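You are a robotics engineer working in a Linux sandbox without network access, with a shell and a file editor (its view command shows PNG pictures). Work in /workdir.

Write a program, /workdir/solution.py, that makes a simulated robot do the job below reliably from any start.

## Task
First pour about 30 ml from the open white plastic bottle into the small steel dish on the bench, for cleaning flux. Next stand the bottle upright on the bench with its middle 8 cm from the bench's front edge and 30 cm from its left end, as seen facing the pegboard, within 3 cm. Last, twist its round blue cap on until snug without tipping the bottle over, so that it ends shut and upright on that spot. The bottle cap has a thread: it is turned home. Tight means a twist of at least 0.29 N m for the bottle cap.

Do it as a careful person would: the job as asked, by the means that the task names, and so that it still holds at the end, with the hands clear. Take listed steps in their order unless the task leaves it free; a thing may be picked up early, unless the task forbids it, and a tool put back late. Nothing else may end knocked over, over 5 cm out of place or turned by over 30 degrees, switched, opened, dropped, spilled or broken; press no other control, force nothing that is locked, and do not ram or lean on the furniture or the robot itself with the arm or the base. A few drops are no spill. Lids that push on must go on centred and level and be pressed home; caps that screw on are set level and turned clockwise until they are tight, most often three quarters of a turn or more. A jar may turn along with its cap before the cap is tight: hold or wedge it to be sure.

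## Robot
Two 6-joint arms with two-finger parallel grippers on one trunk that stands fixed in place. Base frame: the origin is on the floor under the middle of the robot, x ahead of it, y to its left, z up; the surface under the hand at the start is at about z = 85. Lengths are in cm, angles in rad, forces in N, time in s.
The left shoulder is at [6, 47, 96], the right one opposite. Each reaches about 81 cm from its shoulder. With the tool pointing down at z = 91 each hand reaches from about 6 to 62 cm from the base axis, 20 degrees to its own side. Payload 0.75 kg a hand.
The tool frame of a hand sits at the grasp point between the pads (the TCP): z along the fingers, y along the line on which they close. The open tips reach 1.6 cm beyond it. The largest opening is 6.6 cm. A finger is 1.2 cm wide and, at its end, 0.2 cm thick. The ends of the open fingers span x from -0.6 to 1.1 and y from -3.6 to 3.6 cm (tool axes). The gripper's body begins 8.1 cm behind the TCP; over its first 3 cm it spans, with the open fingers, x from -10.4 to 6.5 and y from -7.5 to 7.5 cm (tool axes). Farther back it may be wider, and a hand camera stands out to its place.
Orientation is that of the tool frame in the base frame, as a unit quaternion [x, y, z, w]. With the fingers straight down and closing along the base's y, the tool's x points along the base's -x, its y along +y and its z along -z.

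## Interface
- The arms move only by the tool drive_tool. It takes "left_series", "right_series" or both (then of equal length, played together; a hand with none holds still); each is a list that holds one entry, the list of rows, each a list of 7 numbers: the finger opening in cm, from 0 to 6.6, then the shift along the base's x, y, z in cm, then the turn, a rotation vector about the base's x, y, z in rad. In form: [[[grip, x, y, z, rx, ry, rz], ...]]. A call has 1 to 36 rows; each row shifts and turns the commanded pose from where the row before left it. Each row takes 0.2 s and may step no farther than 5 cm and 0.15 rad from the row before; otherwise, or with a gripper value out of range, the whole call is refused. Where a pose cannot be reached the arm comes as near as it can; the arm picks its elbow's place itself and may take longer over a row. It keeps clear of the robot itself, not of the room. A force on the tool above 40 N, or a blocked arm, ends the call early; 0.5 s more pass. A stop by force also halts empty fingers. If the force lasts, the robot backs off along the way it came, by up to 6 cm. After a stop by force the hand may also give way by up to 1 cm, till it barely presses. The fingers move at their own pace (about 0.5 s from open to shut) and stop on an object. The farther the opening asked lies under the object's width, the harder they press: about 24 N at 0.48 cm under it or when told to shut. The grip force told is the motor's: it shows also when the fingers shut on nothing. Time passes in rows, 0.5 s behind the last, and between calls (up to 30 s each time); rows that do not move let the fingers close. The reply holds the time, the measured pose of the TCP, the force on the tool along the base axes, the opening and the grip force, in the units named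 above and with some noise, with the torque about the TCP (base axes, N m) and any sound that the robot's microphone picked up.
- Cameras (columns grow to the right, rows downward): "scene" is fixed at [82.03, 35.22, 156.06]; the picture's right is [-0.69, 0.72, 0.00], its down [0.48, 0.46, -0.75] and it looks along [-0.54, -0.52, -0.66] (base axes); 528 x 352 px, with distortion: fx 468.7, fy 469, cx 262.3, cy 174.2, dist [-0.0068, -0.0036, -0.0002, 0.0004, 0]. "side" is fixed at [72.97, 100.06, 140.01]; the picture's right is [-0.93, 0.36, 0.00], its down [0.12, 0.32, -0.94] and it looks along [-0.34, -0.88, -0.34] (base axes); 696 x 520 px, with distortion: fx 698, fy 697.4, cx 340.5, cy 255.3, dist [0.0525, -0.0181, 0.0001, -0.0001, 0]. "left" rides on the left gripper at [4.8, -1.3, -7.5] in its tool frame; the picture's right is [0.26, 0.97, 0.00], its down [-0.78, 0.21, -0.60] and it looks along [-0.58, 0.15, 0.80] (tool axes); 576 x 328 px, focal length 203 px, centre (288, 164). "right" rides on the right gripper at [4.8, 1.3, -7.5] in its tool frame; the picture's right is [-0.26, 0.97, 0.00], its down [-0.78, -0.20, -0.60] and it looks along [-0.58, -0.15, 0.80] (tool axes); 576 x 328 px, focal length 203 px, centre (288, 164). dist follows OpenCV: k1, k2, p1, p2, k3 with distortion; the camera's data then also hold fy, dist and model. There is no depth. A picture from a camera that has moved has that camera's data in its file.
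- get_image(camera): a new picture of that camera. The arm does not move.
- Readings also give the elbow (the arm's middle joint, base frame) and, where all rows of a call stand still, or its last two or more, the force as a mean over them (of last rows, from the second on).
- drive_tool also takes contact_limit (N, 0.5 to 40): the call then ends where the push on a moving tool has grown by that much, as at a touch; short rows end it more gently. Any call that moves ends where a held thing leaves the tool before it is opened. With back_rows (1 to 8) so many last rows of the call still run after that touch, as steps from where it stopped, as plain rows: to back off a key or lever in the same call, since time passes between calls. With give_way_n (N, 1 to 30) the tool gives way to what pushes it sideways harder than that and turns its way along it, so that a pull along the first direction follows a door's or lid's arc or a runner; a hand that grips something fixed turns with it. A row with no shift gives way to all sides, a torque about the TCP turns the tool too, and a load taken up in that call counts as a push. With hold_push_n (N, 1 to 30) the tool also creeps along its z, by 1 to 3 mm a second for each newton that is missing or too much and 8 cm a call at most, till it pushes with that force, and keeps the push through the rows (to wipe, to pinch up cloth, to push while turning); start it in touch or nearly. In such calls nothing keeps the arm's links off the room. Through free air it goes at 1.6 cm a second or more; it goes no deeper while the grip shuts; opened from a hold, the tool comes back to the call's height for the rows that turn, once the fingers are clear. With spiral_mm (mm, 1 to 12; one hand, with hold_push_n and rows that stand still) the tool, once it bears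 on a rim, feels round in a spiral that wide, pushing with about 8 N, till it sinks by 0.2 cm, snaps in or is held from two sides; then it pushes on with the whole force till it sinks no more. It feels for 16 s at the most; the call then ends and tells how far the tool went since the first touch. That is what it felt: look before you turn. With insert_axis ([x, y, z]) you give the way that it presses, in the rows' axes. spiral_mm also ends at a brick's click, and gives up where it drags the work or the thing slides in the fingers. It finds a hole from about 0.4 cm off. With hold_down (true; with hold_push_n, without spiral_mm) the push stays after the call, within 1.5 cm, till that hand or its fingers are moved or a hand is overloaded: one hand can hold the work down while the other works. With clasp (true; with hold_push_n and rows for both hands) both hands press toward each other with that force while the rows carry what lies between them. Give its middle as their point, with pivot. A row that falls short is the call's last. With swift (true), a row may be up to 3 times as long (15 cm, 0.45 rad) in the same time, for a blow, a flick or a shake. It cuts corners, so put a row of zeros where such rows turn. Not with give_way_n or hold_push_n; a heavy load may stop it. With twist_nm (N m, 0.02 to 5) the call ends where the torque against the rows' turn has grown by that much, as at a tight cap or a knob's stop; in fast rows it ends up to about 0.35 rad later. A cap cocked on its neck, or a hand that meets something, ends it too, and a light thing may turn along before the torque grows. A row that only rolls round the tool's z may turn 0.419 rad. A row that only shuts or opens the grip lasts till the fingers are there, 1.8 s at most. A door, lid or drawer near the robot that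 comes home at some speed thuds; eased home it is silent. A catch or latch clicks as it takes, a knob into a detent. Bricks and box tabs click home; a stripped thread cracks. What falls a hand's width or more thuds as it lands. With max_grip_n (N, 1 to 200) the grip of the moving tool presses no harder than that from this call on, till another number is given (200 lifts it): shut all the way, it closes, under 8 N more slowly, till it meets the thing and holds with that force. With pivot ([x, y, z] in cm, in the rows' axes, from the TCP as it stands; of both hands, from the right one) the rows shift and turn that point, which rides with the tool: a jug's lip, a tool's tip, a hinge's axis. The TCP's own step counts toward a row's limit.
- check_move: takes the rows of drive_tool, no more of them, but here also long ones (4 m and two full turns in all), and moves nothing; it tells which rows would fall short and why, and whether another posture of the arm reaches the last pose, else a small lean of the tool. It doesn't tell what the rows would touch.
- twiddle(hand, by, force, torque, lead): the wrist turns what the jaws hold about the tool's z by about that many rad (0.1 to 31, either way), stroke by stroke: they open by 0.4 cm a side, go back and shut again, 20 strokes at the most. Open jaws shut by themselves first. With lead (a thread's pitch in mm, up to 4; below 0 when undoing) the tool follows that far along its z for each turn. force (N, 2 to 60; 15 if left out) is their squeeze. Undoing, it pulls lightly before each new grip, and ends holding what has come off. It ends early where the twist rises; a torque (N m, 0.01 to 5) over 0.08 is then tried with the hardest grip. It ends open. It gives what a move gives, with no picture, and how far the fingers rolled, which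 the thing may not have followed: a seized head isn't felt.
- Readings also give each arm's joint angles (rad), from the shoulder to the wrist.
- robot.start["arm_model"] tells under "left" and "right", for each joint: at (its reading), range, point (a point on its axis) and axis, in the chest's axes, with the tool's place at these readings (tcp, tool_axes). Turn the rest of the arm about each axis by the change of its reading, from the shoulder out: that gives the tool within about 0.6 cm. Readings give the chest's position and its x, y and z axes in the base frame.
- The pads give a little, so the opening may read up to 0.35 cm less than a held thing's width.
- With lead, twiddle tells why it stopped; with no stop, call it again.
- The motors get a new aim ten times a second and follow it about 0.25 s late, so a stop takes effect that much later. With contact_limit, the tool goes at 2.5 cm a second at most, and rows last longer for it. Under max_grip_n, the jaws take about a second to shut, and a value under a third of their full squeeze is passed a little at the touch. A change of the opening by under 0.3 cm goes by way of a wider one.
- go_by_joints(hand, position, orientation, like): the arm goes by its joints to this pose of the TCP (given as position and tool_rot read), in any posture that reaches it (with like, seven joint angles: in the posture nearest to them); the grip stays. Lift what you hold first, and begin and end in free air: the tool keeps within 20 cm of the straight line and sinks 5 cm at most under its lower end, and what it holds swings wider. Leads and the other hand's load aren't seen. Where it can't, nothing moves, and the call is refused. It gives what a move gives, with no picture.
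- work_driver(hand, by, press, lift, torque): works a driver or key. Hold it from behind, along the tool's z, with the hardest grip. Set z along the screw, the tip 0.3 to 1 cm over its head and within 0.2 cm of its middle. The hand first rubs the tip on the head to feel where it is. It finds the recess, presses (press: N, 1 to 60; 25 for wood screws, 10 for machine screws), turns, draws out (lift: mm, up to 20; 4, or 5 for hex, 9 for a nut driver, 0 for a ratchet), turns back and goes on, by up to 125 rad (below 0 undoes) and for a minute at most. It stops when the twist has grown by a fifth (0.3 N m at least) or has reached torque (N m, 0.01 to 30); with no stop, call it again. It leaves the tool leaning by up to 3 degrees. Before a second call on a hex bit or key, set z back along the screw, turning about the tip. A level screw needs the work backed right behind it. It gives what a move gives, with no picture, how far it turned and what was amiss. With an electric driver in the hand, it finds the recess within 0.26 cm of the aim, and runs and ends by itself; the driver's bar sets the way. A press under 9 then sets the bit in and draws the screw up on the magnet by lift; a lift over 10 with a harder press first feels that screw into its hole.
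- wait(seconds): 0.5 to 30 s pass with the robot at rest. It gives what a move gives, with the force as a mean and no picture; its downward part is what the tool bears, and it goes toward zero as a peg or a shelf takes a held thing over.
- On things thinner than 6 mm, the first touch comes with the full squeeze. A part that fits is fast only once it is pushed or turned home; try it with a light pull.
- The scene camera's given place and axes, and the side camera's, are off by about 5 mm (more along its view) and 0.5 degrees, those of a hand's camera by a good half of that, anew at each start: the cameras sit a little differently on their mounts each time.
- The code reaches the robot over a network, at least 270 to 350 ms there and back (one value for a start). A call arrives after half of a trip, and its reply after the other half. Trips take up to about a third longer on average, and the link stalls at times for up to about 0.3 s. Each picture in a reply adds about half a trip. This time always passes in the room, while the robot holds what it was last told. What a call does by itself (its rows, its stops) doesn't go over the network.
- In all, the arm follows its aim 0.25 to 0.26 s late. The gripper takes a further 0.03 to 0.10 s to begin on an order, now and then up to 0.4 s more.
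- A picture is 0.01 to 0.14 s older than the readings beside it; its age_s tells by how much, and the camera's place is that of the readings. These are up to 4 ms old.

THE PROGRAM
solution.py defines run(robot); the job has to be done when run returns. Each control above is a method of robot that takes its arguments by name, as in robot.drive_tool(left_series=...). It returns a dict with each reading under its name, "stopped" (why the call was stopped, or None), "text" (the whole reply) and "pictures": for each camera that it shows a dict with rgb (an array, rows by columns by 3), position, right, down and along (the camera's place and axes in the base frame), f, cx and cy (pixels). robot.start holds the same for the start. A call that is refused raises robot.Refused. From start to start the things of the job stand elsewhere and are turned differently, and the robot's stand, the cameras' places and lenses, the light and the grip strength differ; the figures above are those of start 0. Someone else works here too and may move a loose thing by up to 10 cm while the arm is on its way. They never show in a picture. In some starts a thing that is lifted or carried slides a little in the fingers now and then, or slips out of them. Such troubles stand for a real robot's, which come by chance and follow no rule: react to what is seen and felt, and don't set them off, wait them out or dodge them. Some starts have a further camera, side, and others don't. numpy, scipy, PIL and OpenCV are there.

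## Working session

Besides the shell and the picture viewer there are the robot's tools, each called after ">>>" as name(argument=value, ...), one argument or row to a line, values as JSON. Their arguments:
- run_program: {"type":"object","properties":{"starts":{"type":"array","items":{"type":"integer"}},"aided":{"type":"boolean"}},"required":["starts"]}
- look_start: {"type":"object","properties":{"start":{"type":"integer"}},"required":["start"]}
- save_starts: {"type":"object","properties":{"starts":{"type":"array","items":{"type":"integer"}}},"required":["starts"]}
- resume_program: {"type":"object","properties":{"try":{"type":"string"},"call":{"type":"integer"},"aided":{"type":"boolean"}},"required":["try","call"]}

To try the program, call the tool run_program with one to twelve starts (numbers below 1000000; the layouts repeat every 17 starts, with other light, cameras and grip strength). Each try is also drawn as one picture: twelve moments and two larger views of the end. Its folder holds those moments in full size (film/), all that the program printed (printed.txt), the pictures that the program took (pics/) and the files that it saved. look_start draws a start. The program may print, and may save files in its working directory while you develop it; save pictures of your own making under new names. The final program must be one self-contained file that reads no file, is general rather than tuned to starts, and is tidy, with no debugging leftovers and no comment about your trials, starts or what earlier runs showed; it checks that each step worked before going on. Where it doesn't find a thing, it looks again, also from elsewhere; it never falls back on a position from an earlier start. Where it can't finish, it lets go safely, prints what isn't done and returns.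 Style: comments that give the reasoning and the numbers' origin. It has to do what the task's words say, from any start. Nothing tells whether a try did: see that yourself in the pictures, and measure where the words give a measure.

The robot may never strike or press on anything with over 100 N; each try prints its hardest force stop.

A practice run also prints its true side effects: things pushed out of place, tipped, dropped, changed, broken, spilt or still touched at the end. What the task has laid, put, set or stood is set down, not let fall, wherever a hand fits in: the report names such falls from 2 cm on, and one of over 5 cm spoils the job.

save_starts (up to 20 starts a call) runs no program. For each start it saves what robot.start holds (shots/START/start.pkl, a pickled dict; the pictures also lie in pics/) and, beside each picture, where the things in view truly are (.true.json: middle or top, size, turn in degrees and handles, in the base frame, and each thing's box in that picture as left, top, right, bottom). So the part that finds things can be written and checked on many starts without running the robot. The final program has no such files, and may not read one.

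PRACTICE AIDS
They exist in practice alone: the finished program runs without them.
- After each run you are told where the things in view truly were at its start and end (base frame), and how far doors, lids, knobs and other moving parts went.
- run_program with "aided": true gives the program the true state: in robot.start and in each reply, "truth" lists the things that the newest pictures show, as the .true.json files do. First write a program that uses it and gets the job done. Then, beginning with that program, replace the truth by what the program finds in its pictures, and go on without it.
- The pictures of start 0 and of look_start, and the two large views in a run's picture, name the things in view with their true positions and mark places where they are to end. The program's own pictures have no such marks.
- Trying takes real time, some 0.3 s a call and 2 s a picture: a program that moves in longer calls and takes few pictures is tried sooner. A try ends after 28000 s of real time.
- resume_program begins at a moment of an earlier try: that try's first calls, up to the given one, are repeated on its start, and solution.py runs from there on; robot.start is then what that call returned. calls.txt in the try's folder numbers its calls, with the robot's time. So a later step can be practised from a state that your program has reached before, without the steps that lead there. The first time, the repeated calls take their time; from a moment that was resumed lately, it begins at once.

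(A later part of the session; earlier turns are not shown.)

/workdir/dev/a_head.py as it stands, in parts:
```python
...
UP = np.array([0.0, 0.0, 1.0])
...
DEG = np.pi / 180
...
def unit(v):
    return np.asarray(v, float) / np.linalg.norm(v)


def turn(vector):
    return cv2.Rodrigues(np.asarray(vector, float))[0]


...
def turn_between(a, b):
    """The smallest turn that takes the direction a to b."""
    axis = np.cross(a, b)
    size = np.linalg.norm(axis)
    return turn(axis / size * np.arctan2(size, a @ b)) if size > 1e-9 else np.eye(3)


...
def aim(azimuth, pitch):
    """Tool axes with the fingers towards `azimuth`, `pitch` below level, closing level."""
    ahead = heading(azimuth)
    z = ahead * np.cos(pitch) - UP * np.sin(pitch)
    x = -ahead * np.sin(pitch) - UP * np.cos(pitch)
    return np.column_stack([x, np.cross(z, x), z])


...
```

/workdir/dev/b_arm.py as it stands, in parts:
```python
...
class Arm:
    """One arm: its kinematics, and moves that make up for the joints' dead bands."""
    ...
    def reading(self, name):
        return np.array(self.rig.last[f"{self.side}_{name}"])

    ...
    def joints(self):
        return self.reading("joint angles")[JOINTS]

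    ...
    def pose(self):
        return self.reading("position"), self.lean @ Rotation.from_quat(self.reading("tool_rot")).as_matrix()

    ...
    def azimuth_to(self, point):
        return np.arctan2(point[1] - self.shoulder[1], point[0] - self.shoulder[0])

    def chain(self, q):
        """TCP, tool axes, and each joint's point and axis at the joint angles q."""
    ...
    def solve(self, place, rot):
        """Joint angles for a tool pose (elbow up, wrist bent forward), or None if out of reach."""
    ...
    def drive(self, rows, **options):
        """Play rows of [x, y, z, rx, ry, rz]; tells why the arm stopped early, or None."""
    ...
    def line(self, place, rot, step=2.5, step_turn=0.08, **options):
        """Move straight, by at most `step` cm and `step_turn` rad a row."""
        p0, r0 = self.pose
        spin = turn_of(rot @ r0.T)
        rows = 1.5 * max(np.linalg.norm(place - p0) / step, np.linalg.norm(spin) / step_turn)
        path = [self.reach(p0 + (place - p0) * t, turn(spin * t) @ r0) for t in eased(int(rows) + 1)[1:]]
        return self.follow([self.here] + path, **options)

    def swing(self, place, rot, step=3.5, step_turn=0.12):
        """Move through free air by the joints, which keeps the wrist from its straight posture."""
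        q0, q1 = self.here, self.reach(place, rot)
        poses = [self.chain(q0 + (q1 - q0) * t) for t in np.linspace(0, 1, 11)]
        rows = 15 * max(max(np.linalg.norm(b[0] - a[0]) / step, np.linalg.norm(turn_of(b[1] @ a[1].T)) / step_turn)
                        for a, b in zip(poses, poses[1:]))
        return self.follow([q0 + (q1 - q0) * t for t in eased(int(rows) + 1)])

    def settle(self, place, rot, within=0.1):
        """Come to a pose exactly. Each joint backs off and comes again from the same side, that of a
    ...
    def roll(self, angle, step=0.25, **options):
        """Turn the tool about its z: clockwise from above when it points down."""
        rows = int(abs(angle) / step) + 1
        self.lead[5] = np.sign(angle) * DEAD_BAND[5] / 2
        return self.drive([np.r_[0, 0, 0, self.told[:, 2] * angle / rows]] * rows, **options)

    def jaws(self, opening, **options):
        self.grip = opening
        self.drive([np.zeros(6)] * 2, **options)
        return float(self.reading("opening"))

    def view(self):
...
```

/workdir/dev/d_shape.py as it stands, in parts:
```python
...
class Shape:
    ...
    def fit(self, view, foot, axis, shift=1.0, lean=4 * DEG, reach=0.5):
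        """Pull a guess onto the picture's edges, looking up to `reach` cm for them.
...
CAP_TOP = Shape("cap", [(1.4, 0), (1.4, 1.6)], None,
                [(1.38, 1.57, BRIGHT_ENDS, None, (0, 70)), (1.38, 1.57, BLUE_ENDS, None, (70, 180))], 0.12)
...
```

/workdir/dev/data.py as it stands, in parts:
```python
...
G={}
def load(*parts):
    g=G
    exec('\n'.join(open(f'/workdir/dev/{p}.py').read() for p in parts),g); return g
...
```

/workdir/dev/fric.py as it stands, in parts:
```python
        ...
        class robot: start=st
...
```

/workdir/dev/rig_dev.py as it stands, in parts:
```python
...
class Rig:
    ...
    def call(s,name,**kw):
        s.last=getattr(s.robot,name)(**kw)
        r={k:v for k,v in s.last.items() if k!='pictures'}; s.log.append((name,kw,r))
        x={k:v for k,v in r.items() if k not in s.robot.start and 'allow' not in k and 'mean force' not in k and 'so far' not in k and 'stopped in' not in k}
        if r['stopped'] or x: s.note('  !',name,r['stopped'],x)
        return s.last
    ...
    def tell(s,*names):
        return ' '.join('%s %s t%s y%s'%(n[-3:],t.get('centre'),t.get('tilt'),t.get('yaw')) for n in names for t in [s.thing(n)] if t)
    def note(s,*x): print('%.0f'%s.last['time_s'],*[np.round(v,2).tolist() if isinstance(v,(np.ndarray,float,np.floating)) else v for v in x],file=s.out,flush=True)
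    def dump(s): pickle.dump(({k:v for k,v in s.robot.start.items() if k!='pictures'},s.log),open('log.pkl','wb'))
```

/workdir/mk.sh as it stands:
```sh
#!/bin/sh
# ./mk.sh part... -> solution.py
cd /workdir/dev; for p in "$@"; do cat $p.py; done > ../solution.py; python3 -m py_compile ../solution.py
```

>>> resume_program(
  try="010_start0",
  call=74,
  aided=true,
)

```text
start 0: the program ran to its end; ended at 172 s after 29 calls; force stops 0; side effects: alcohol is still touched; picture: runs/015_start0/film.png
truly, at the start (base frame, cm): alcohol bottle middle [48.3, -4.0, 91.4], turned 78.0 degrees; steel dish middle [37.6, 10.8, 86.6], turned -155.0 degrees; bench left end top [46.0, 0.0, 85.0], turned -90.0 degrees; bottle cap middle [35.0, -20.0, 85.8], turned -90.0 degrees; spare memory chip middle [55.2, -16.5, 85.8], turned -95.0 degrees; windowed chip middle [55.3, -22.2, 85.9], turned -92.0 degrees; flux brush middle [54.2, -3.2, 86.0], turned -86.0 degrees; chip tray middle [57.2, -20.0, 85.4], turned -90.0 degrees; tester socket lever middle [58.5, -31.1, 90.1], turned to 0.0 degrees (shut 0.0, open 85.0); spare memory chip middle [59.2, -16.5, 85.8], turned -86.0 degrees; windowed chip middle [59.1, -22.2, 85.9], turned -87.0 degrees; test key middle [59.2, -37.0, 87.8], slid to -0.0 (shut 0.0, open 0.2); memory chip tester middle [61.7, -34.0, 87.2], turned -90.0 degrees; block battery middle [65.1, -26.4, 85.8], turned -6.0 degrees; cartridge middle [65.9, -7.7, 86.0], turned -85.0 degrees; cartridge middle [65.9, -0.2, 86.0], turned -93.0 degrees
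truly, at the end (base frame, cm): alcohol bottle middle [35.6, -10.4, 91.6], turned 80.0 degrees; steel dish middle [37.6, 10.8, 86.6], turned -155.0 degrees; bench left end top [46.0, 0.0, 85.0], turned -90.0 degrees; bottle cap middle [36.3, -10.3, 97.5], turned 26.0 degrees; flux brush middle [54.2, -3.2, 86.0], turned -86.0 degrees; spare memory chip middle [55.2, -16.5, 85.8], turned -95.0 degrees; windowed chip middle [55.3, -22.2, 85.9], turned -92.0 degrees; chip tray middle [57.2, -20.0, 85.4], turned -90.0 degrees; spare memory chip middle [59.2, -16.5, 85.8], turned -86.0 degrees; windowed chip middle [59.1, -22.2, 85.9], turned -87.0 degrees; tester socket lever middle [58.5, -31.1, 90.1], turned to 0.0 degrees (shut 0.0, open 85.0); cartridge middle [65.9, -7.7, 86.0], turned -85.0 degrees; cartridge middle [65.9, -0.2, 86.0], turned -93.0 degrees; block battery middle [65.1, -26.4, 85.8], turned -6.0 degrees; memory chip tester middle [61.7, -34.0, 87.2], turned -90.0 degrees; test key middle [59.2, -37.0, 87.8], slid to -0.0 (shut 0.0, open 0.2)
truly, parts that move: tester socket lever turns from 0 (shut) to 85 (open) degrees: 0 at the start, 0 to 0 on the way, 0 at the end; test key slides from 0 (shut) to 2 (open) mm: -0 at the start, -0 to -0 on the way, -0 at the end
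```

```bash
cd /workdir && cat runs/015_start0/notes.txt | grep -v settle | cut -c1-250
```

```text
118 start [34.94, -10.77, 100.71] 0.01 F [13.7, 18.9, 4.9] Tz -0.03 [35.56, -10.13, 91.03] cap [34.6, -11.0, 99.8] t0 y-80.0 tle [34.6, -10.9, 91.4] t1 y79.0
122 hover [34.95, -10.58, 100.14] 0.01 F [14.0, 19.2, 4.4] Tz -0.07 [35.56, -10.13, 91.03] cap [34.6, -10.8, 99.3] t0 y-80.0 tle [34.6, -10.9, 91.4] t1 y79.0
142   ! drive_tool None {'the right tool went since the first touch': [-0.11, -0.11, -0.06]}
142 push [34.81, -10.77, 98.51] 0.03 F [7.6, 10.8, 7.8] Tz 0.08 [35.48, -10.21, 90.99] cap [34.5, -11.0, 97.7] t1 y-79.0 tle [34.5, -11.0, 91.4] t0 y79.0
144 roll [34.77, -10.86, 98.47] 0.57 F [8.4, 10.5, 13.7] Tz 0.05 [35.45, -10.23, 90.98] cap [34.4, -11.0, 97.6] t0 y-109.0 tle [34.4, -11.0, 91.4] t0 y79.0
146 roll [34.6, -11.02, 98.46] 1.13 F [-3.4, -4.1, 3.6] Tz 0.1 [35.32, -10.32, 90.98] cap [34.3, -11.1, 97.6] t0 y-141.0 tle [34.3, -11.1, 91.4] t0 y79.0
147 roll [34.55, -11.07, 98.4] 1.69 F [-7.9, -10.4, 8.7] Tz 0.06 [35.33, -10.32, 90.97] cap [34.3, -11.1, 97.5] t0 y-172.0 tle [34.3, -11.1, 91.4] t0 y79.0
149 roll [34.52, -11.07, 98.35] 2.23 F [-10.1, -11.5, 8.8] Tz 0.07 [35.34, -10.31, 90.97] cap [34.3, -11.0, 97.5] t0 y157.0 tle [34.3, -11.1, 91.4] t0 y79.0
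150 roll [34.49, -11.09, 98.3] 2.76 F [-10.1, -10.9, 9.8] Tz 0.06 [35.35, -10.3, 90.97] cap [34.3, -11.0, 97.5] t0 y126.0 tle [34.3, -11.1, 91.4] t0 y79.0
152 open [34.59, -11.19, 97.1] 2.78 F [-2.3, -3.1, 3.3] Tz -0.01 [35.37, -10.27, 90.99] cap [34.4, -11.0, 97.5] t0 y125.0 tle [34.4, -11.0, 91.4] t0 y79.0
156 back [34.63, -11.4, 96.86] -2.63 F [-10.5, -13.9, -3.6] Tz -0.02 [35.13, -10.51, 90.91] cap [34.2, -11.3, 97.5] t2 y126.0 tle [34.1, -11.3, 91.4] t2 y79.0
158 shut [34.38, -11.09, 97.02] -2.64 F [-8.4, -8.2, 1.3] Tz 0.07 [35.16, -10.47, 90.88] cap [34.1, -11.2, 97.5] t1 y126.0 tle [34.1, -11.2, 91.4] t1 y80.0
160 roll [34.83, -11.11, 97.32] -2.13 F [6.1, 7.0, 9.9] Tz 0.17 [35.15, -10.47, 90.87] cap [34.1, -11.1, 97.5] t0 y122.0 tle [34.0, -11.2, 91.4] t0 y80.0
162 roll [35.17, -11.53, 97.36] -1.6 F [12.4, 9.8, 14.9] Tz 0.24 [35.17, -10.37, 90.87] cap [34.1, -11.0, 97.5] t1 y110.0 tle [34.1, -11.1, 91.4] t1 y80.0
163 roll [35.12, -11.77, 97.38] -1.05 F [5.4, 0.3, 12.0] Tz 0.13 [35.43, -10.21, 90.9] cap [34.5, -10.8, 97.5] t2 y81.0 tle [34.3, -10.9, 91.4] t2 y80.0
164 roll [34.96, -11.73, 97.36] -0.5 F [1.7, -1.0, 8.6] Tz 0.1 [35.84, -9.95, 90.87] cap [34.9, -10.5, 97.4] t2 y53.0 tle [34.7, -10.7, 91.5] t2 y79.0
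166 roll [34.58, -11.43, 97.39] 0.05 F [0.8, 1.1, 8.0] Tz 0.26 [36.12, -9.8, 90.87] cap [35.2, -10.4, 97.4] t2 y29.0 tle [35.0, -10.5, 91.5] t2 y80.0
167 roll [34.21, -10.99, 97.4] 0.61 F [2.1, 6.7, 11.6] Tz 0.01 [36.34, -9.69, 90.92] cap [35.8, -10.3, 97.5] t5 y25.0 tle [35.3, -10.4, 91.5] t5 y80.0
168   ! drive_tool stopped in row 1 (right hand): the held thing left the tool; the commanded pose is now the measured one {}
168 roll [34.37, -11.04, 97.37] 0.63 F [6.6, 8.3, 5.8] Tz -0.07 [36.5, -9.62, 90.9] cap [36.3, -10.3, 97.5] t7 y26.0 tle [35.6, -10.4, 91.6] t7 y80.0
171 open [34.26, -11.06, 97.38] 0.62 F [-4.4, -5.1, -3.3] Tz -0.02 [36.5, -9.62, 90.91] cap [36.3, -10.3, 97.5] t7 y26.0 tle [35.6, -10.4, 91.6] t7 y80.0
```

```bash
cd /workdir && cat > dev/e8.py <<'E'
B,C='alcohol bottle','bottle cap'
def run(robot):
    g=Rig(robot); R=g.right; L=g.left; R.grip=g.left.grip=0
    R.lead=np.array([-0.003,-0.021,0.0065,-0.003,-0.006,-0.003])
    def show(tag):
        g.truth=g.last['truth']; g.note(tag,R.pose[0],R.joints[5],'F',R.reading('wrist_force'),'Tz',R.reading('wrist_torque')[2],L.pose[0],R.reading('opening'),g.tell(C,B))
    p0,r0=R.pose; p0=p0+[0,.2,0]
    show('start')
    R.settle(p0+[0,0,-.6],r0,within=.08); show('hover')
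    R.drive([np.zeros(6)]*8,hold_push_n=4,spiral_mm=2); g.tag='push'; R.view(); g.left.view(); show('push')
    g.tag='tw'
    for k in range(6):
        r=g.call('twiddle',hand='right',by=2.5,lead=3.5,torque=.45,force=15); R.view(); L.view(); show('tw')
        if k==0: g.note(r['text'][-900:])
        if r['stopped']: break
    g.dump()
E
./mk.sh a_head c_view d_shape b_arm rig_dev e8
```

```text
(no output)
```

>>> resume_program(
  try="010_start0",
  call=74,
  aided=true,
)

```text
start 0: the program ran to its end; ended at 185 s after 11 calls; force stops 0; side effects: alcohol is still touched; alcohol/cap is still touched; picture: runs/016_start0/film.png
truly, at the start (base frame, cm): alcohol bottle middle [48.3, -4.0, 91.4], turned 78.0 degrees; steel dish middle [37.6, 10.8, 86.6], turned -155.0 degrees; bench left end top [46.0, 0.0, 85.0], turned -90.0 degrees; bottle cap middle [35.0, -20.0, 85.8], turned -90.0 degrees; spare memory chip middle [55.2, -16.5, 85.8], turned -95.0 degrees; windowed chip middle [55.3, -22.2, 85.9], turned -92.0 degrees; flux brush middle [54.2, -3.2, 86.0], turned -86.0 degrees; chip tray middle [57.2, -20.0, 85.4], turned -90.0 degrees; tester socket lever middle [58.5, -31.1, 90.1], turned to 0.0 degrees (shut 0.0, open 85.0); spare memory chip middle [59.2, -16.5, 85.8], turned -86.0 degrees; windowed chip middle [59.1, -22.2, 85.9], turned -87.0 degrees; test key middle [59.2, -37.0, 87.8], slid to -0.0 (shut 0.0, open 0.2); memory chip tester middle [61.7, -34.0, 87.2], turned -90.0 degrees; block battery middle [65.1, -26.4, 85.8], turned -6.0 degrees; cartridge middle [65.9, -7.7, 86.0], turned -85.0 degrees; cartridge middle [65.9, -0.2, 86.0], turned -93.0 degrees
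truly, at the end (base frame, cm): alcohol bottle middle [34.4, -11.0, 91.4], turned 79.0 degrees; steel dish middle [37.6, 10.8, 86.6], turned -155.0 degrees; bench left end top [46.0, 0.0, 85.0], turned -90.0 degrees; bottle cap middle [34.5, -11.0, 97.5], turned 138.0 degrees; flux brush middle [54.2, -3.2, 86.0], turned -86.0 degrees; spare memory chip middle [55.2, -16.5, 85.8], turned -95.0 degrees; windowed chip middle [55.3, -22.2, 85.9], turned -92.0 degrees; chip tray middle [57.2, -20.0, 85.4], turned -90.0 degrees; spare memory chip middle [59.2, -16.5, 85.8], turned -86.0 degrees; windowed chip middle [59.1, -22.2, 85.9], turned -87.0 degrees; tester socket lever middle [58.5, -31.1, 90.1], turned to 0.0 degrees (shut 0.0, open 85.0); cartridge middle [65.9, -7.7, 86.0], turned -85.0 degrees; cartridge middle [65.9, -0.2, 86.0], turned -93.0 degrees; block battery middle [65.1, -26.4, 85.8], turned -6.0 degrees; memory chip tester middle [61.7, -34.0, 87.2], turned -90.0 degrees; test key middle [59.2, -37.0, 87.8], slid to -0.0 (shut 0.0, open 0.2)
truly, parts that move: tester socket lever turns from 0 (shut) to 85 (open) degrees: 0 at the start, 0 to 0 on the way, 0 at the end; test key slides from 0 (shut) to 2 (open) mm: -0 at the start, -0 to -0 on the way, -0 at the end
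```

```bash
cd /workdir && cat runs/016_start0/notes.txt | grep -v settle | cut -c1-350
```

```text
118 start [34.94, -10.77, 100.71] 0.01 F [13.7, 18.9, 4.9] Tz -0.03 [35.56, -10.13, 91.03] 2.63 cap [34.6, -11.0, 99.8] t0 y-80.0 tle [34.6, -10.9, 91.4] t1 y79.0
122 hover [34.95, -10.58, 100.14] 0.01 F [14.0, 19.2, 4.4] Tz -0.07 [35.56, -10.13, 91.03] 2.63 cap [34.6, -10.8, 99.3] t0 y-80.0 tle [34.6, -10.9, 91.4] t1 y79.0
142   ! drive_tool None {'the right tool went since the first touch': [-0.11, -0.11, -0.06]}
142 push [34.81, -10.77, 98.51] 0.03 F [7.6, 10.8, 7.8] Tz 0.08 [35.48, -10.21, 90.99] 2.62 cap [34.5, -11.0, 97.7] t1 y-79.0 tle [34.5, -11.0, 91.4] t0 y79.0
151   ! twiddle None {'fingers rolled': 2.496, 'strokes': 2}
151 tw [34.31, -11.24, 98.12] 2.52 F [4.6, 6.7, 2.8] Tz 0.0 [35.26, -10.32, 90.99] 4.13 cap [34.3, -11.0, 97.5] t1 y140.0 tle [34.3, -11.1, 91.4] t1 y79.0
151 time_s: 150.7
left_position: [35.26, -10.32, 90.99]
left_tool_rot: [0.151, 0.775, -0.096, 0.606]
left_wrist_force: [-1.8, 0.7, 3.3]
left_mean force: [-1.13, -0.04, 2.9]
left_wrist_torque: [0.14, -0.08, -0.04]
left_opening: 4.95
left_finger_force: 23.8
left_joint angles: [1.356, 0.84, 0.0, 1.279, -1.641, 0.962, 2.033]
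left_elbow: [11.83, 21.17, 111.89]
right_position: [34.31, -11.24, 98.12]
right_tool_rot: [0.717, 0.697, 0.006, 0.016]
right_wrist_force: [4.6, 6.7, 2.8]
right_mean force: [5.77, 8.38, 4.67]
right_wrist_torque: [-0.1, -0.03, 0.0]
right_opening: 4.13
right_finger_force: 0.1
right_joint angles: [0.916, 0.346, 0.0, 1.363, -0.033, 1.426, 2.519]
right_elbow: [15.48, -34.44, 122.21]
chest position: [-0.0, -0.02, 95.99]
chest axes: [[1.0, 0.0, 0.0001], [0.0, 1.0, 0.0], [-0.0001, 0.0, 1.0]]
fingers rolled: 2.496
strokes: 2
184   ! twiddle the arm has no room for the strokes {'fingers rolled': 0.052, 'strokes': 3}
184 tw [34.45, -11.36, 98.0] 3.06 F [-9.4, -9.7, -2.6] Tz 0.07 [35.42, -10.28, 91.03] 2.66 cap [34.5, -11.0, 97.5] t1 y138.0 tle [34.4, -11.0, 91.4] t1 y79.0
```

```bash
cd /workdir && python3 - <<'E'
s=open('dev/e8.py').read()
s=s.replace("for k in range(6):","for k in range(1):").replace("by=2.5","by=20").replace("if k==0: g.note(r['text'][-900:])","g.note(r['text'][-200:])")
open('dev/e8.py','w').write(s)
E
./mk.sh a_head c_view d_shape b_arm rig_dev e8
```

```text
(no output)
```

>>> resume_program(
  try="010_start0",
  call=74,
  aided=true,
)

```text
start 0: the program ran to its end; ended at 174 s after 8 calls; force stops 0; side effects: alcohol is still touched; alcohol/cap is still touched; picture: runs/017_start0/film.png
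truly, at the start (base frame, cm): alcohol bottle middle [48.3, -4.0, 91.4], turned 78.0 degrees; steel dish middle [37.6, 10.8, 86.6], turned -155.0 degrees; bench left end top [46.0, 0.0, 85.0], turned -90.0 degrees; bottle cap middle [35.0, -20.0, 85.8], turned -90.0 degrees; spare memory chip middle [55.2, -16.5, 85.8], turned -95.0 degrees; windowed chip middle [55.3, -22.2, 85.9], turned -92.0 degrees; flux brush middle [54.2, -3.2, 86.0], turned -86.0 degrees; chip tray middle [57.2, -20.0, 85.4], turned -90.0 degrees; tester socket lever middle [58.5, -31.1, 90.1], turned to 0.0 degrees (shut 0.0, open 85.0); spare memory chip middle [59.2, -16.5, 85.8], turned -86.0 degrees; windowed chip middle [59.1, -22.2, 85.9], turned -87.0 degrees; test key middle [59.2, -37.0, 87.8], slid to -0.0 (shut 0.0, open 0.2); memory chip tester middle [61.7, -34.0, 87.2], turned -90.0 degrees; block battery middle [65.1, -26.4, 85.8], turned -6.0 degrees; cartridge middle [65.9, -7.7, 86.0], turned -85.0 degrees; cartridge middle [65.9, -0.2, 86.0], turned -93.0 degrees
truly, at the end (base frame, cm): alcohol bottle middle [34.5, -11.0, 91.4], turned 79.0 degrees; steel dish middle [37.6, 10.8, 86.6], turned -155.0 degrees; bench left end top [46.0, 0.0, 85.0], turned -90.0 degrees; bottle cap middle [34.6, -11.0, 97.5], turned 133.0 degrees; flux brush middle [54.2, -3.2, 86.0], turned -86.0 degrees; spare memory chip middle [55.2, -16.5, 85.8], turned -95.0 degrees; windowed chip middle [55.3, -22.2, 85.9], turned -92.0 degrees; chip tray middle [57.2, -20.0, 85.4], turned -90.0 degrees; spare memory chip middle [59.2, -16.5, 85.8], turned -86.0 degrees; windowed chip middle [59.1, -22.2, 85.9], turned -87.0 degrees; tester socket lever middle [58.5, -31.1, 90.1], turned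 to 0.0 degrees (shut 0.0, open 85.0); cartridge middle [65.9, -7.7, 86.0], turned -85.0 degrees; cartridge middle [65.9, -0.2, 86.0], turned -93.0 degrees; block battery middle [65.1, -26.4, 85.8], turned -6.0 degrees; memory chip tester middle [61.7, -34.0, 87.2], turned -90.0 degrees; test key middle [59.2, -37.0, 87.8], slid to -0.0 (shut 0.0, open 0.2)
truly, parts that move: tester socket lever turns from 0 (shut) to 85 (open) degrees: 0 at the start, 0 to 0 on the way, 0 at the end; test key slides from 0 (shut) to 2 (open) mm: -0 at the start, -0 to -0 on the way, -0 at the end
```

```bash
cd /workdir && cat runs/017_start0/notes.txt | grep -v settle | cut -c1-350
```

```text
118 start [34.94, -10.77, 100.71] 0.01 F [13.7, 18.9, 4.9] Tz -0.03 [35.56, -10.13, 91.03] 2.63 cap [34.6, -11.0, 99.8] t0 y-80.0 tle [34.6, -10.9, 91.4] t1 y79.0
122 hover [34.95, -10.58, 100.14] 0.01 F [14.0, 19.2, 4.4] Tz -0.07 [35.56, -10.13, 91.03] 2.63 cap [34.6, -10.8, 99.3] t0 y-80.0 tle [34.6, -10.9, 91.4] t1 y79.0
142   ! drive_tool None {'the right tool went since the first touch': [-0.11, -0.11, -0.06]}
142 push [34.81, -10.77, 98.51] 0.03 F [7.6, 10.8, 7.8] Tz 0.08 [35.48, -10.21, 90.99] 2.62 cap [34.5, -11.0, 97.7] t1 y-79.0 tle [34.5, -11.0, 91.4] t0 y79.0
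173   ! twiddle the arm has no room for the strokes {'fingers rolled': 2.67, 'strokes': 5}
173 tw [34.57, -11.26, 98.27] 3.06 F [-2.5, -2.0, 1.0] Tz 0.04 [35.43, -10.26, 91.01] 2.66 cap [34.6, -11.0, 97.5] t1 y133.0 tle [34.5, -11.0, 91.4] t1 y79.0
173 15.64, -34.44, 122.28]
chest position: [0.01, -0.02, 95.99]
chest axes: [[1.0, 0.0, 0.0], [0.0, 1.0, 0.0], [0.0, 0.0, 1.0]]
fingers rolled: 2.67
strokes: 5
stopped: the arm has no room for the strokes
```

```bash
cd /workdir; ls runs/017_start0/film; cat runs/017_start0/calls.txt | tail; tail -5 runs/016_start0/calls.txt; grep -i -n "twiddle" -r runs/009_start0/printed.txt runs/009_start0/solution.py | cut -c1-300; cat runs/009_start0/printed.txt | tail -12 | cut -c1-300
```

```text
00_118s.png
01_118s.png
02_142s.png
03_142s.png
04_142s.png
05_142s.png
06_173s.png
07_173s.png
08_173s.png
09_173s.png
10_174s.png
11_174s.png
73 117.8 s get_image
74 118.2 s get_image
75 120.4 s drive_tool
76 122.4 s drive_tool
77 142.0 s drive_tool
78 142.3 s get_image
79 142.8 s get_image
80 172.9 s twiddle
81 173.2 s get_image
82 173.7 s get_image
81 151.0 s get_image
82 151.5 s get_image
83 184.0 s twiddle
84 184.3 s get_image
85 184.8 s get_image
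runs/009_start0/printed.txt:4:twiddle 151.7 [35.18, -12.67, 99.25] 3.007 F [-1.7, -1.9, 1.0] T [-0.17, 0.27, -0.01] 0.01 [{'centre': [33.4, -11.5, 91.6], 'yaw': 77.0, 'tilt': 12}, {'centre': [48.9, -33.4, 85.8], 'yaw': -33.0, 'tilt': 0}] the grip shut on nothing
runs/009_start0/solution.py:496:    r=robot.twiddle(hand='right',by=12,force=15,torque=0.4,lead=3); show('twiddle',r)
['stopped', 'text', 'time_s', 'left_position', 'left_tool_rot', 'left_wrist_force', 'left_wrist_torque', 'left_opening', 'left_finger_force', 'left_joint angles', 'left_elbow', 'right_position', 'right_tool_rot', 'right_wrist_force', 'right_wrist_torque', 'right_opening', 'right_finger_force', 'righ
spiral 129.2 [34.86, -10.56, 99.27] 0.0 F [-9.5, -18.0, 1.2] T [0.18, -0.06, 0.06] 2.65 [{'centre': [33.8, -11.7, 91.4], 'yaw': 79.0, 'tilt': 0}, {'centre': [34.4, -10.8, 98.4], 'yaw': -86.0, 'tilt': 15}] None
     ["right joints allow a turn about the tool's z of: [2.967, -2.967]", 'the right tool went since the first touch: [-0.07, -0.02, -0.3]']
twiddle 151.7 [35.18, -12.67, 99.25] 3.007 F [-1.7, -1.9, 1.0] T [-0.17, 0.27, -0.01] 0.01 [{'centre': [33.4, -11.5, 91.6], 'yaw': 77.0, 'tilt': 12}, {'centre': [48.9, -33.4, 85.8], 'yaw': -33.0, 'tilt': 0}] the grip shut on nothing
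     ['heard: thud', 'fingers rolled: 2.618', 'strokes: 2', 'stopped: the grip shut on nothing']
end 154.4 [35.18, -12.64, 99.25] 3.007 F [-1.0, -1.3, 0.4] T [-0.14, 0.21, -0.01] 0.01 [{'centre': [33.4, -11.5, 91.6], 'yaw': 77.0, 'tilt': 12}, {'centre': [48.9, -33.4, 85.8], 'yaw': -33.0, 'tilt': 0}] None
     []
```

View /workdir/runs/017_start0/film.png

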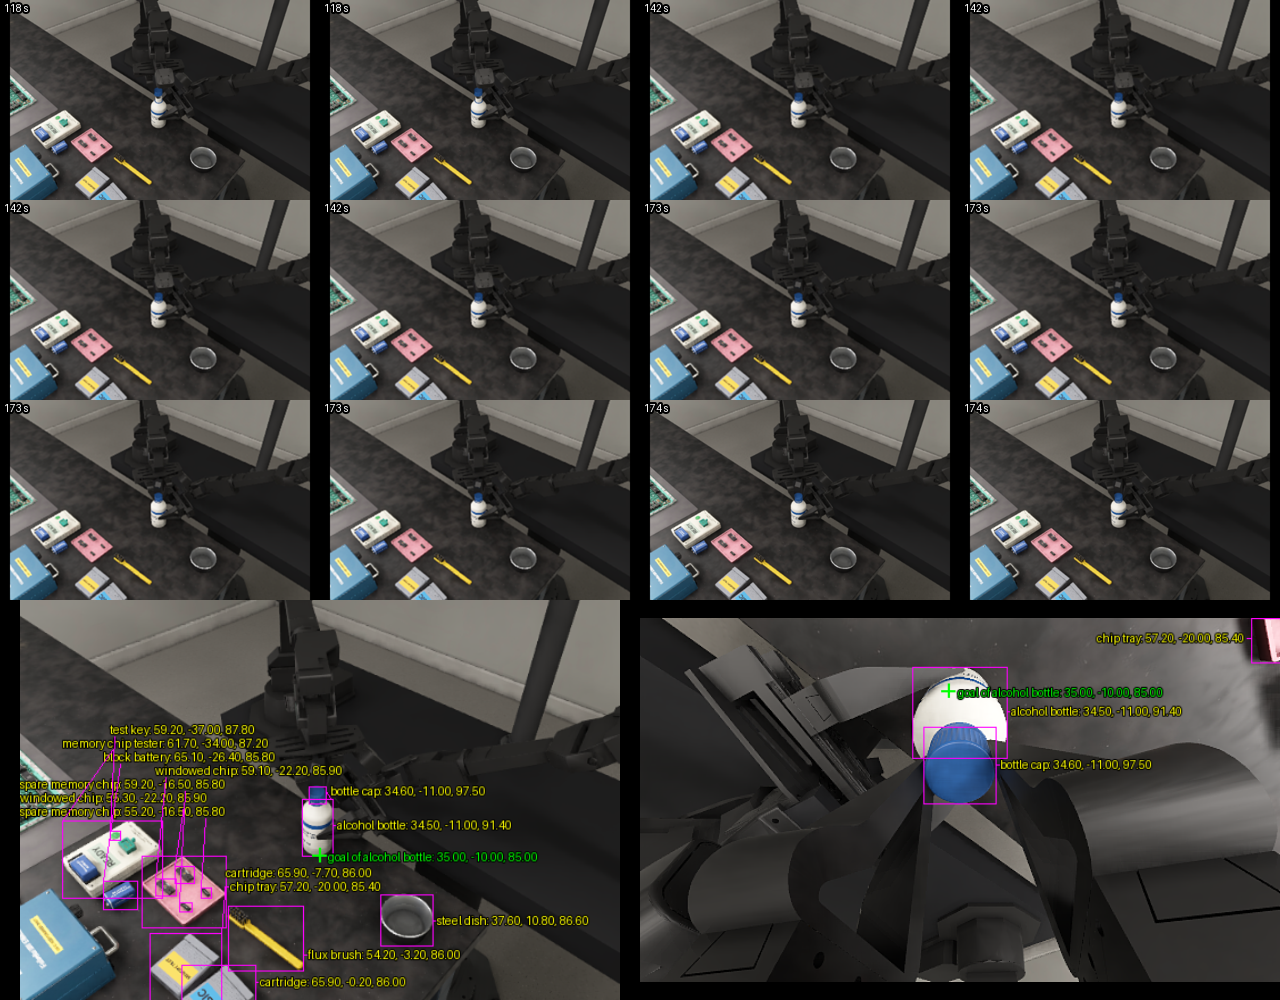

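```bash
cd /workdir
cat dev/jl.py; cat dev/fric.py | head -40
```

```text
import sys; sys.path.insert(0,'/workdir/dev')
from data import *
globals().update(load('a_head','b_arm'))
def series(run,side):
    st,log=pickle.load(open(run+'/log.pkl','rb'))
    class X: pass
    g=X(); g.robot=X(); g.robot.start=st; g.last=st; A=Arm(g,side)
    G['JOINT_LOW']=np.full(6,-9); G['JOINT_HIGH']=np.full(6,9)
    p,R=A.chain(A.joints)[:2]; out=[(A.joints,A.joints,None,'')]
    for name,kw,r in log:
        g.last=r
        if name!='drive_tool' or side+'_series' not in kw: continue
        tr=[]
        for row in kw[side+'_series'][0]: p=p+row[1:4]; R=turn(row[4:])@R; tr.append(A.solve(p,R))
        out.append((A.solve(p,R),A.joints,np.array(tr),r))
    return out
if __name__=='__main__':
    o=series(sys.argv[1],sys.argv[2]); np.set_printoptions(suppress=True,linewidth=200,formatter={'float':lambda x:'%6.1f'%x})
    for a,b in list(zip(o,o[1:]))[int(sys.argv[3]):int(sys.argv[4])]:
        print('%3.0f n%2d'%(b[3]['time_s'],len(b[2])),'dcmd',(b[0]-a[0])*1e3,'dq',(b[1]-a[1])*1e3,'cmd-q',(b[0]-b[1])*1e3)
import sys,pickle,glob,numpy as np
exec(open('dev/a_head.py').read()+open('dev/b_arm.py').read())
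np.set_printoptions(linewidth=200,suppress=True,precision=4)
D=[]
for n,run in enumerate(sorted(glob.glob('runs/007_*'))):
    st,log=pickle.load(open(run+'/log.pkl','rb'))
    class G: 
        class robot: start=st
        last=st
    for hi,h in enumerate(('left','right')):
        A=Arm(G,h); G.last=st; p,R=A.pose; q=A.joints; qc=A.solve(p,R); lead=np.zeros(6)
        for name,kw,r in log:
            if h+'_series' not in kw: continue
            for w in kw[h+'_series'][0]:
                p=p+w[1:4]; R=turn(w[4:])@R; qn=A.solve(p,R)
                if qn is None: continue
                lead=np.clip(lead+(qn-qc)/(DEAD_BAND/2),-1,1); qc=qn
            G.last=r; q=A.joints; t,Rr,P,Ax=A.chain(q)
            tq=lambda j,pt:np.cross(pt-P[j],-UP)@Ax[j]
            com=t-Rr[:,2]*11
            D.append((2*n+hi,qc-q,lead.copy(),[[tq(j,P[2]),tq(j,P[4]),tq(j,com),tq(j,com-Rr[:,0]*5)-tq(j,com)] for j in range(6)]))
ids=np.array([d[0] for d in D]); Y=np.array([d[1] for d in D]); Ld=np.array([d[2] for d in D]); T=np.array([d[3] for d in D])
for j in range(6):
    cols={1:[0,1,2],2:[1,2],3:[2,3],4:[2,3],0:[],5:[3]}[j]
    X=np.column_stack([Ld[:,j],Ld[:,j]*np.abs(T[:,j,2])/30,T[:,j,cols],np.eye(ids.max()+1)[ids]])
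    c=np.linalg.lstsq(X,Y[:,j],rcond=None)[0]; print(j,c[:2+len(cols)]*1000,'rms',np.std(X@c-Y[:,j])*1000,'raw',np.std(Y[:,j])*1000)
```

```bash
cd /workdir && cat > dev/stiff.py <<'E'
import sys; sys.path.insert(0,'/workdir/dev')
from data import *
globals().update(load('a_head','b_arm'))
np.set_printoptions(suppress=True,linewidth=200,precision=3)
G['JOINT_LOW']=np.full(6,-9); G['JOINT_HIGH']=np.full(6,9)
rows=[]
for run in ['runs/010_start0','runs/010_start3','runs/008_start0','runs/012_start0']+sorted(glob.glob('runs/007_*')):
  for side in('left','right'):
    st,log=pickle.load(open(run+'/log.pkl','rb'))
    class X: pass
    g=X(); g.robot=X(); g.robot.start=st; g.last=st; A=Arm(g,side)
    p,R=A.chain(A.joints)[:2]; R=A.told; D=[]
    for name,kw,r in log:
        g.last=r
        if r['stopped']: break
        if name!='drive_tool' or side+'_series' not in kw: continue
        for row in kw[side+'_series'][0]: p=p+row[1:4]; R=turn(row[4:])@R
        qc=A.solve(p,R)
        if qc is None: continue
        q=A.here; t,Rr,P,Ax=A.chain(q)
        F,T=A.reading('wrist_force'),A.reading('wrist_torque')
        tau=np.array([a@(np.cross((t-pt)/100,F)+T) for a,pt in zip(Ax,P)])
        D.append(np.r_[qc-q,tau])
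    D=np.array(D)
    if len(D)<8: continue
    out=[]
    for j in range(6):
        c=np.polyfit(D[:,6+j],D[:,j]*1e3,1); out.append('%6.1f %5.1f(%3.1f)'%(c[0],c[1],np.std(np.polyval(c,D[:,6+j])-D[:,j]*1e3)))
    print(run[5:].ljust(12),side[0],'%3d'%len(D),' |'.join(out))
E
python3 dev/stiff.py
```

```text
010_start0   l  23   -0.0  -0.8(2.3) |  -6.5   2.8(6.1) |  -2.3 -21.4(7.4) |   3.5  -3.6(6.0) |   0.2   3.5(4.6) |   9.2   6.8(7.4)
010_start0   r  24   -6.7   2.3(2.0) |  -2.3 -16.8(21.4) |  -1.6   3.3(7.0) |   1.0  -7.4(4.2) |   1.1 -11.9(5.6) |  45.8   1.7(5.0)
010_start3   l  23    0.5  -0.6(2.8) |  -6.2  -1.2(8.6) |  -2.8  -8.3(2.6) |   0.8  -5.8(5.5) |   0.2   0.2(5.7) |  43.7   9.4(5.9)
010_start3   r  28   -4.2   4.9(2.9) |  -8.5 -20.3(22.9) |  -0.8  14.5(9.8) | -18.0 -10.7(4.2) |   0.5 -26.8(6.1) | -42.0   6.2(4.9)
008_start0   l  30    0.2   1.2(3.1) |  -6.1   2.9(9.0) |  -3.0 -21.1(7.9) |   3.2  -6.2(5.4) |  -0.4   4.8(6.7) | -32.8   9.6(7.6)
008_start0   r  32   -6.1   3.2(2.2) |  -1.1  -5.7(19.2) |  -1.7   0.5(6.0) |   1.7  -6.3(3.6) |   0.1 -13.6(5.4) |-111.8   7.3(6.3)
012_start0   r  15   -3.2   1.1(1.4) |  -3.2  -3.8(8.5) |  -0.2   6.7(3.5) | -12.0  -3.1(4.6) |  -2.1 -17.7(5.3) |-127.8   5.1(4.8)
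```

```bash
cd /workdir && cat > dev/e8.py <<'E'
B,C='alcohol bottle','bottle cap'
def run(robot):
    g=Rig(robot); R=g.right; L=g.left; R.grip=g.left.grip=0
    R.lead=np.array([-0.003,-0.021,0.0065,-0.003,-0.006,-0.003])
    R.lean=turn_between(unit([-.0183,.0428,1]),UP); R.mount=np.array([-.047,-.089,0])
    def show(tag):
        g.truth=g.last['truth']; g.note(tag,R.pose[0],R.joints[5],'F',R.reading('wrist_force'),'Tz',R.reading('wrist_torque')[2],L.pose[0],R.reading('opening'),g.tell(C,B))
    p0,r0=R.pose; p0=p0+[0,.2,0]; az=R.azimuth_to(p0)
    show('start')
    R.settle(p0+[0,0,-.6],r0,within=.08); show('hover')
    R.drive([np.zeros(6)]*8,hold_push_n=4,spiral_mm=2); g.tag='push'; R.view(); g.left.view(); show('push')
    st=R.roll(2.7,hold_push_n=4,twist_nm=.45); show('roll')
    for k in range(3):
        g.tag='s%d'%k; R.view(); L.view()
        p,r=R.pose; top=p+r[:,2]*.43+r[:,1]*-.16
        R.grip=4.8; R.drive([np.r_[0,0,1.5,0,0,0],np.zeros(6),np.zeros(6)]); show('open'); R.view()
        R.line(p+UP*2.5,r); show('up')
        Rm=aim(az+2.65,90*DEG); R.swing(p+UP*2.5,Rm,step_turn=.14); show('back')
        for h in(2,.35):
            R.settle(top+UP*h,Rm,within=.3 if h>1 else .08)
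            v=R.view(); x=CAP_TOP.fit(v,top-UP*1.6,UP); y=CAP_TOP.fit(v,x.foot,UP,lean=.5*DEG); top=y.foot+y.axis*1.6; g.note('low',R.pose[0],top,x.axis[:2]/DEG,y.match)
        R.jaws(0); show('shut')
        for i in range(13):
            st=R.roll(.41,step=.21,hold_push_n=2,twist_nm=.4); show('roll')
            if st: break
        if st: break
    g.tag='end'; R.view(); L.view()
    r=g.call('wait',seconds=1); show('wait')
    for i in range(6):
        R.roll(.03); show('more')
    g.dump()
E
./mk.sh a_head c_view d_shape b_arm rig_dev e8
```

```text
(no output)
```

>>> resume_program(
  try="010_start0",
  call=74,
  aided=true,
)

```text
start 0: the program ran to its end; ended at 197 s after 40 calls; force stops 0; side effects: alcohol is still touched; alcohol/cap is still touched; picture: runs/018_start0/film.png
truly, at the start (base frame, cm): alcohol bottle middle [48.3, -4.0, 91.4], turned 78.0 degrees; steel dish middle [37.6, 10.8, 86.6], turned -155.0 degrees; bench left end top [46.0, 0.0, 85.0], turned -90.0 degrees; bottle cap middle [35.0, -20.0, 85.8], turned -90.0 degrees; spare memory chip middle [55.2, -16.5, 85.8], turned -95.0 degrees; windowed chip middle [55.3, -22.2, 85.9], turned -92.0 degrees; flux brush middle [54.2, -3.2, 86.0], turned -86.0 degrees; chip tray middle [57.2, -20.0, 85.4], turned -90.0 degrees; tester socket lever middle [58.5, -31.1, 90.1], turned to 0.0 degrees (shut 0.0, open 85.0); spare memory chip middle [59.2, -16.5, 85.8], turned -86.0 degrees; windowed chip middle [59.1, -22.2, 85.9], turned -87.0 degrees; test key middle [59.2, -37.0, 87.8], slid to -0.0 (shut 0.0, open 0.2); memory chip tester middle [61.7, -34.0, 87.2], turned -90.0 degrees; block battery middle [65.1, -26.4, 85.8], turned -6.0 degrees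; cartridge middle [65.9, -7.7, 86.0], turned -85.0 degrees; cartridge middle [65.9, -0.2, 86.0], turned -93.0 degrees
truly, at the end (base frame, cm): alcohol bottle middle [35.6, -10.3, 91.6], turned 79.0 degrees; steel dish middle [37.6, 10.8, 86.6], turned -155.0 degrees; bench left end top [46.0, 0.0, 85.0], turned -90.0 degrees; bottle cap middle [36.4, -10.1, 97.5], turned 16.0 degrees; flux brush middle [54.2, -3.2, 86.0], turned -86.0 degrees; spare memory chip middle [55.2, -16.5, 85.8], turned -95.0 degrees; windowed chip middle [55.3, -22.2, 85.9], turned -92.0 degrees; chip tray middle [57.2, -20.0, 85.4], turned -90.0 degrees; spare memory chip middle [59.2, -16.5, 85.8], turned -86.0 degrees; windowed chip middle [59.1, -22.2, 85.9], turned -87.0 degrees; tester socket lever middle [58.5, -31.1, 90.1], turned to 0.0 degrees (shut 0.0, open 85.0); cartridge middle [65.9, -7.7, 86.0], turned -85.0 degrees; cartridge middle [65.9, -0.2, 86.0], turned -93.0 degrees; block battery middle [65.1, -26.4, 85.8], turned -6.0 degrees; memory chip tester middle [61.7, -34.0, 87.2], turned -90.0 degrees; test key middle [59.2, -37.0, 87.8], slid to -0.0 (shut 0.0, open 0.2)
truly, parts that move: tester socket lever turns from 0 (shut) to 85 (open) degrees: 0 at the start, 0 to 0 on the way, 0 at the end; test key slides from 0 (shut) to 2 (open) mm: -0 at the start, -0 to -0 on the way, -0 at the end
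```

```bash
cd /workdir && cat runs/018_start0/notes.txt | grep -v settle | cut -c1-250
```

```text
118 start [34.94, -10.77, 100.71] 0.01 F [13.7, 18.9, 4.9] Tz -0.03 [35.56, -10.13, 91.03] 2.63 cap [34.6, -11.0, 99.8] t0 y-80.0 tle [34.6, -10.9, 91.4] t1 y79.0
122 hover [34.95, -10.58, 100.14] 0.01 F [14.0, 19.2, 4.4] Tz -0.07 [35.56, -10.13, 91.03] 2.63 cap [34.6, -10.8, 99.3] t0 y-80.0 tle [34.6, -10.9, 91.4] t1 y79.0
142   ! drive_tool None {'the right tool went since the first touch': [-0.11, -0.11, -0.06]}
142 push [34.81, -10.77, 98.51] 0.03 F [7.6, 10.8, 7.8] Tz 0.08 [35.48, -10.21, 90.99] 2.62 cap [34.5, -11.0, 97.7] t1 y-79.0 tle [34.5, -11.0, 91.4] t0 y79.0
146 roll [34.46, -11.09, 98.28] 2.72 F [-11.4, -11.7, 11.4] Tz 0.06 [35.32, -10.28, 90.96] 2.62 cap [34.3, -11.1, 97.5] t0 y128.0 tle [34.3, -11.1, 91.4] t0 y79.0
148 open [34.45, -11.38, 97.82] 2.73 F [-11.2, -14.5, -6.4] Tz 0.0 [35.36, -10.26, 90.99] 4.83 cap [34.4, -11.0, 97.5] t1 y128.0 tle [34.4, -11.0, 91.4] t1 y79.0
150 up [34.49, -10.86, 99.8] 2.71 F [-1.7, -3.6, -8.6] Tz 0.02 [35.38, -10.26, 91.01] 4.83 cap [34.4, -11.0, 97.5] t1 y128.0 tle [34.4, -11.0, 91.4] t1 y79.0
163 back [34.77, -10.99, 100.55] -2.62 F [14.4, 18.4, 3.9] Tz -0.06 [35.43, -10.23, 91.02] 4.83 cap [34.5, -10.9, 97.5] t1 y129.0 tle [34.4, -11.0, 91.4] t1 y79.0
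165 low [34.3, -11.07, 99.91] [34.95, -10.79, 97.99] [0.63, -1.55] 0.76
175 low [34.94, -10.77, 98.35] [34.96, -10.76, 98.02] [1.14, -1.45] 0.82
177 shut [34.89, -10.76, 98.29] -2.63 F [-4.9, -5.2, 1.9] Tz 0.0 [35.48, -10.22, 91.01] 2.63 cap [34.6, -10.9, 97.5] t1 y129.0 tle [34.5, -11.0, 91.4] t1 y79.0
178 roll [34.94, -10.8, 98.25] -2.24 F [8.2, 11.0, 17.0] Tz 0.07 [35.5, -10.2, 91.0] 2.63 cap [34.6, -10.9, 97.5] t1 y106.0 tle [34.5, -11.0, 91.4] t1 y79.0
180 roll [35.0, -10.86, 98.21] -1.84 F [8.3, 11.5, 13.4] Tz 0.02 [35.52, -10.19, 91.0] 2.63 cap [34.6, -10.9, 97.5] t1 y83.0 tle [34.5, -10.9, 91.4] t1 y79.0
181 roll [34.98, -10.94, 98.18] -1.43 F [9.6, 12.1, 12.2] Tz 0.02 [35.53, -10.18, 91.0] 2.63 cap [34.6, -10.9, 97.4] t1 y59.0 tle [34.5, -10.9, 91.4] t1 y79.0
182 roll [34.99, -10.94, 98.15] -1.02 F [10.0, 12.7, 10.4] Tz 0.11 [35.63, -10.12, 90.99] 2.63 cap [34.7, -10.8, 97.4] t1 y36.0 tle [34.6, -10.9, 91.4] t1 y79.0
183 roll [34.94, -10.9, 98.14] -0.64 F [10.2, 10.2, 10.6] Tz 0.54 [35.67, -10.1, 90.98] 2.63 cap [34.8, -10.8, 97.4] t1 y18.0 tle [34.7, -10.9, 91.4] t1 y79.0
184 roll [34.98, -11.05, 98.16] -0.21 F [6.0, 5.0, 7.5] Tz 0.42 [35.91, -9.95, 91.02] 2.53 cap [35.1, -10.5, 97.4] t2 y16.0 tle [34.9, -10.7, 91.5] t2 y79.0
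186 roll [34.77, -10.93, 98.21] 0.23 F [3.5, 4.5, 8.2] Tz 0.28 [36.21, -9.77, 91.01] 2.14 cap [35.5, -10.2, 97.4] t4 y15.0 tle [35.2, -10.5, 91.5] t4 y78.0
187 roll [34.68, -10.76, 98.23] 0.66 F [0.8, 3.7, 6.2] Tz -0.03 [36.47, -9.61, 90.99] 0.01 cap [36.4, -10.1, 97.5] t8 y16.0 tle [35.6, -10.3, 91.6] t8 y79.0
188   ! drive_tool stopped in row 1 (right hand): the held thing left the tool; the commanded pose is now the measured one {}
188 roll [34.69, -10.76, 98.23] 0.67 F [4.2, 5.6, 3.3] Tz -0.04 [36.48, -9.62, 90.99] 0.01 cap [36.4, -10.1, 97.5] t8 y16.0 tle [35.6, -10.3, 91.6] t8 y79.0
191 wait [34.68, -10.77, 98.21] 0.67 F [3.9, 4.7, 2.4] Tz -0.04 [36.48, -9.62, 91.0] 0.01 cap [36.4, -10.1, 97.5] t8 y16.0 tle [35.6, -10.3, 91.6] t8 y79.0
192 more [34.65, -10.75, 98.2] 0.69 F [3.0, 4.6, 1.6] Tz -0.03 [36.48, -9.62, 91.0] 0.01 cap [36.4, -10.1, 97.5] t8 y16.0 tle [35.6, -10.3, 91.6] t8 y79.0
193 more [34.66, -10.76, 98.19] 0.72 F [2.4, 2.8, 0.8] Tz 0.02 [36.48, -9.61, 91.0] 0.01 cap [36.4, -10.1, 97.5] t8 y16.0 tle [35.6, -10.3, 91.6] t8 y79.0
194 more [34.63, -10.74, 98.19] 0.75 F [2.2, 4.5, 2.8] Tz 0.06 [36.48, -9.61, 91.0] 0.01 cap [36.4, -10.1, 97.5] t8 y16.0 tle [35.6, -10.3, 91.6] t8 y79.0
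195 more [34.64, -10.75, 98.18] 0.78 F [1.3, 0.9, 0.1] Tz 0.01 [36.48, -9.61, 91.0] 0.01 cap [36.4, -10.1, 97.5] t8 y16.0 tle [35.6, -10.3, 91.6] t8 y79.0
196 more [34.63, -10.75, 98.18] 0.82 F [2.5, 4.2, 1.7] Tz 0.01 [36.48, -9.61, 90.99] 0.01 cap [36.4, -10.1, 97.5] t8 y16.0 tle [35.6, -10.3, 91.6] t8 y79.0
197 more [34.59, -10.73, 98.18] 0.84 F [2.3, 5.1, 2.3] Tz 0.04 [36.48, -9.61, 90.99] 0.01 cap [36.4, -10.1, 97.5] t8 y16.0 tle [35.6, -10.3, 91.6] t8 y79.0
```

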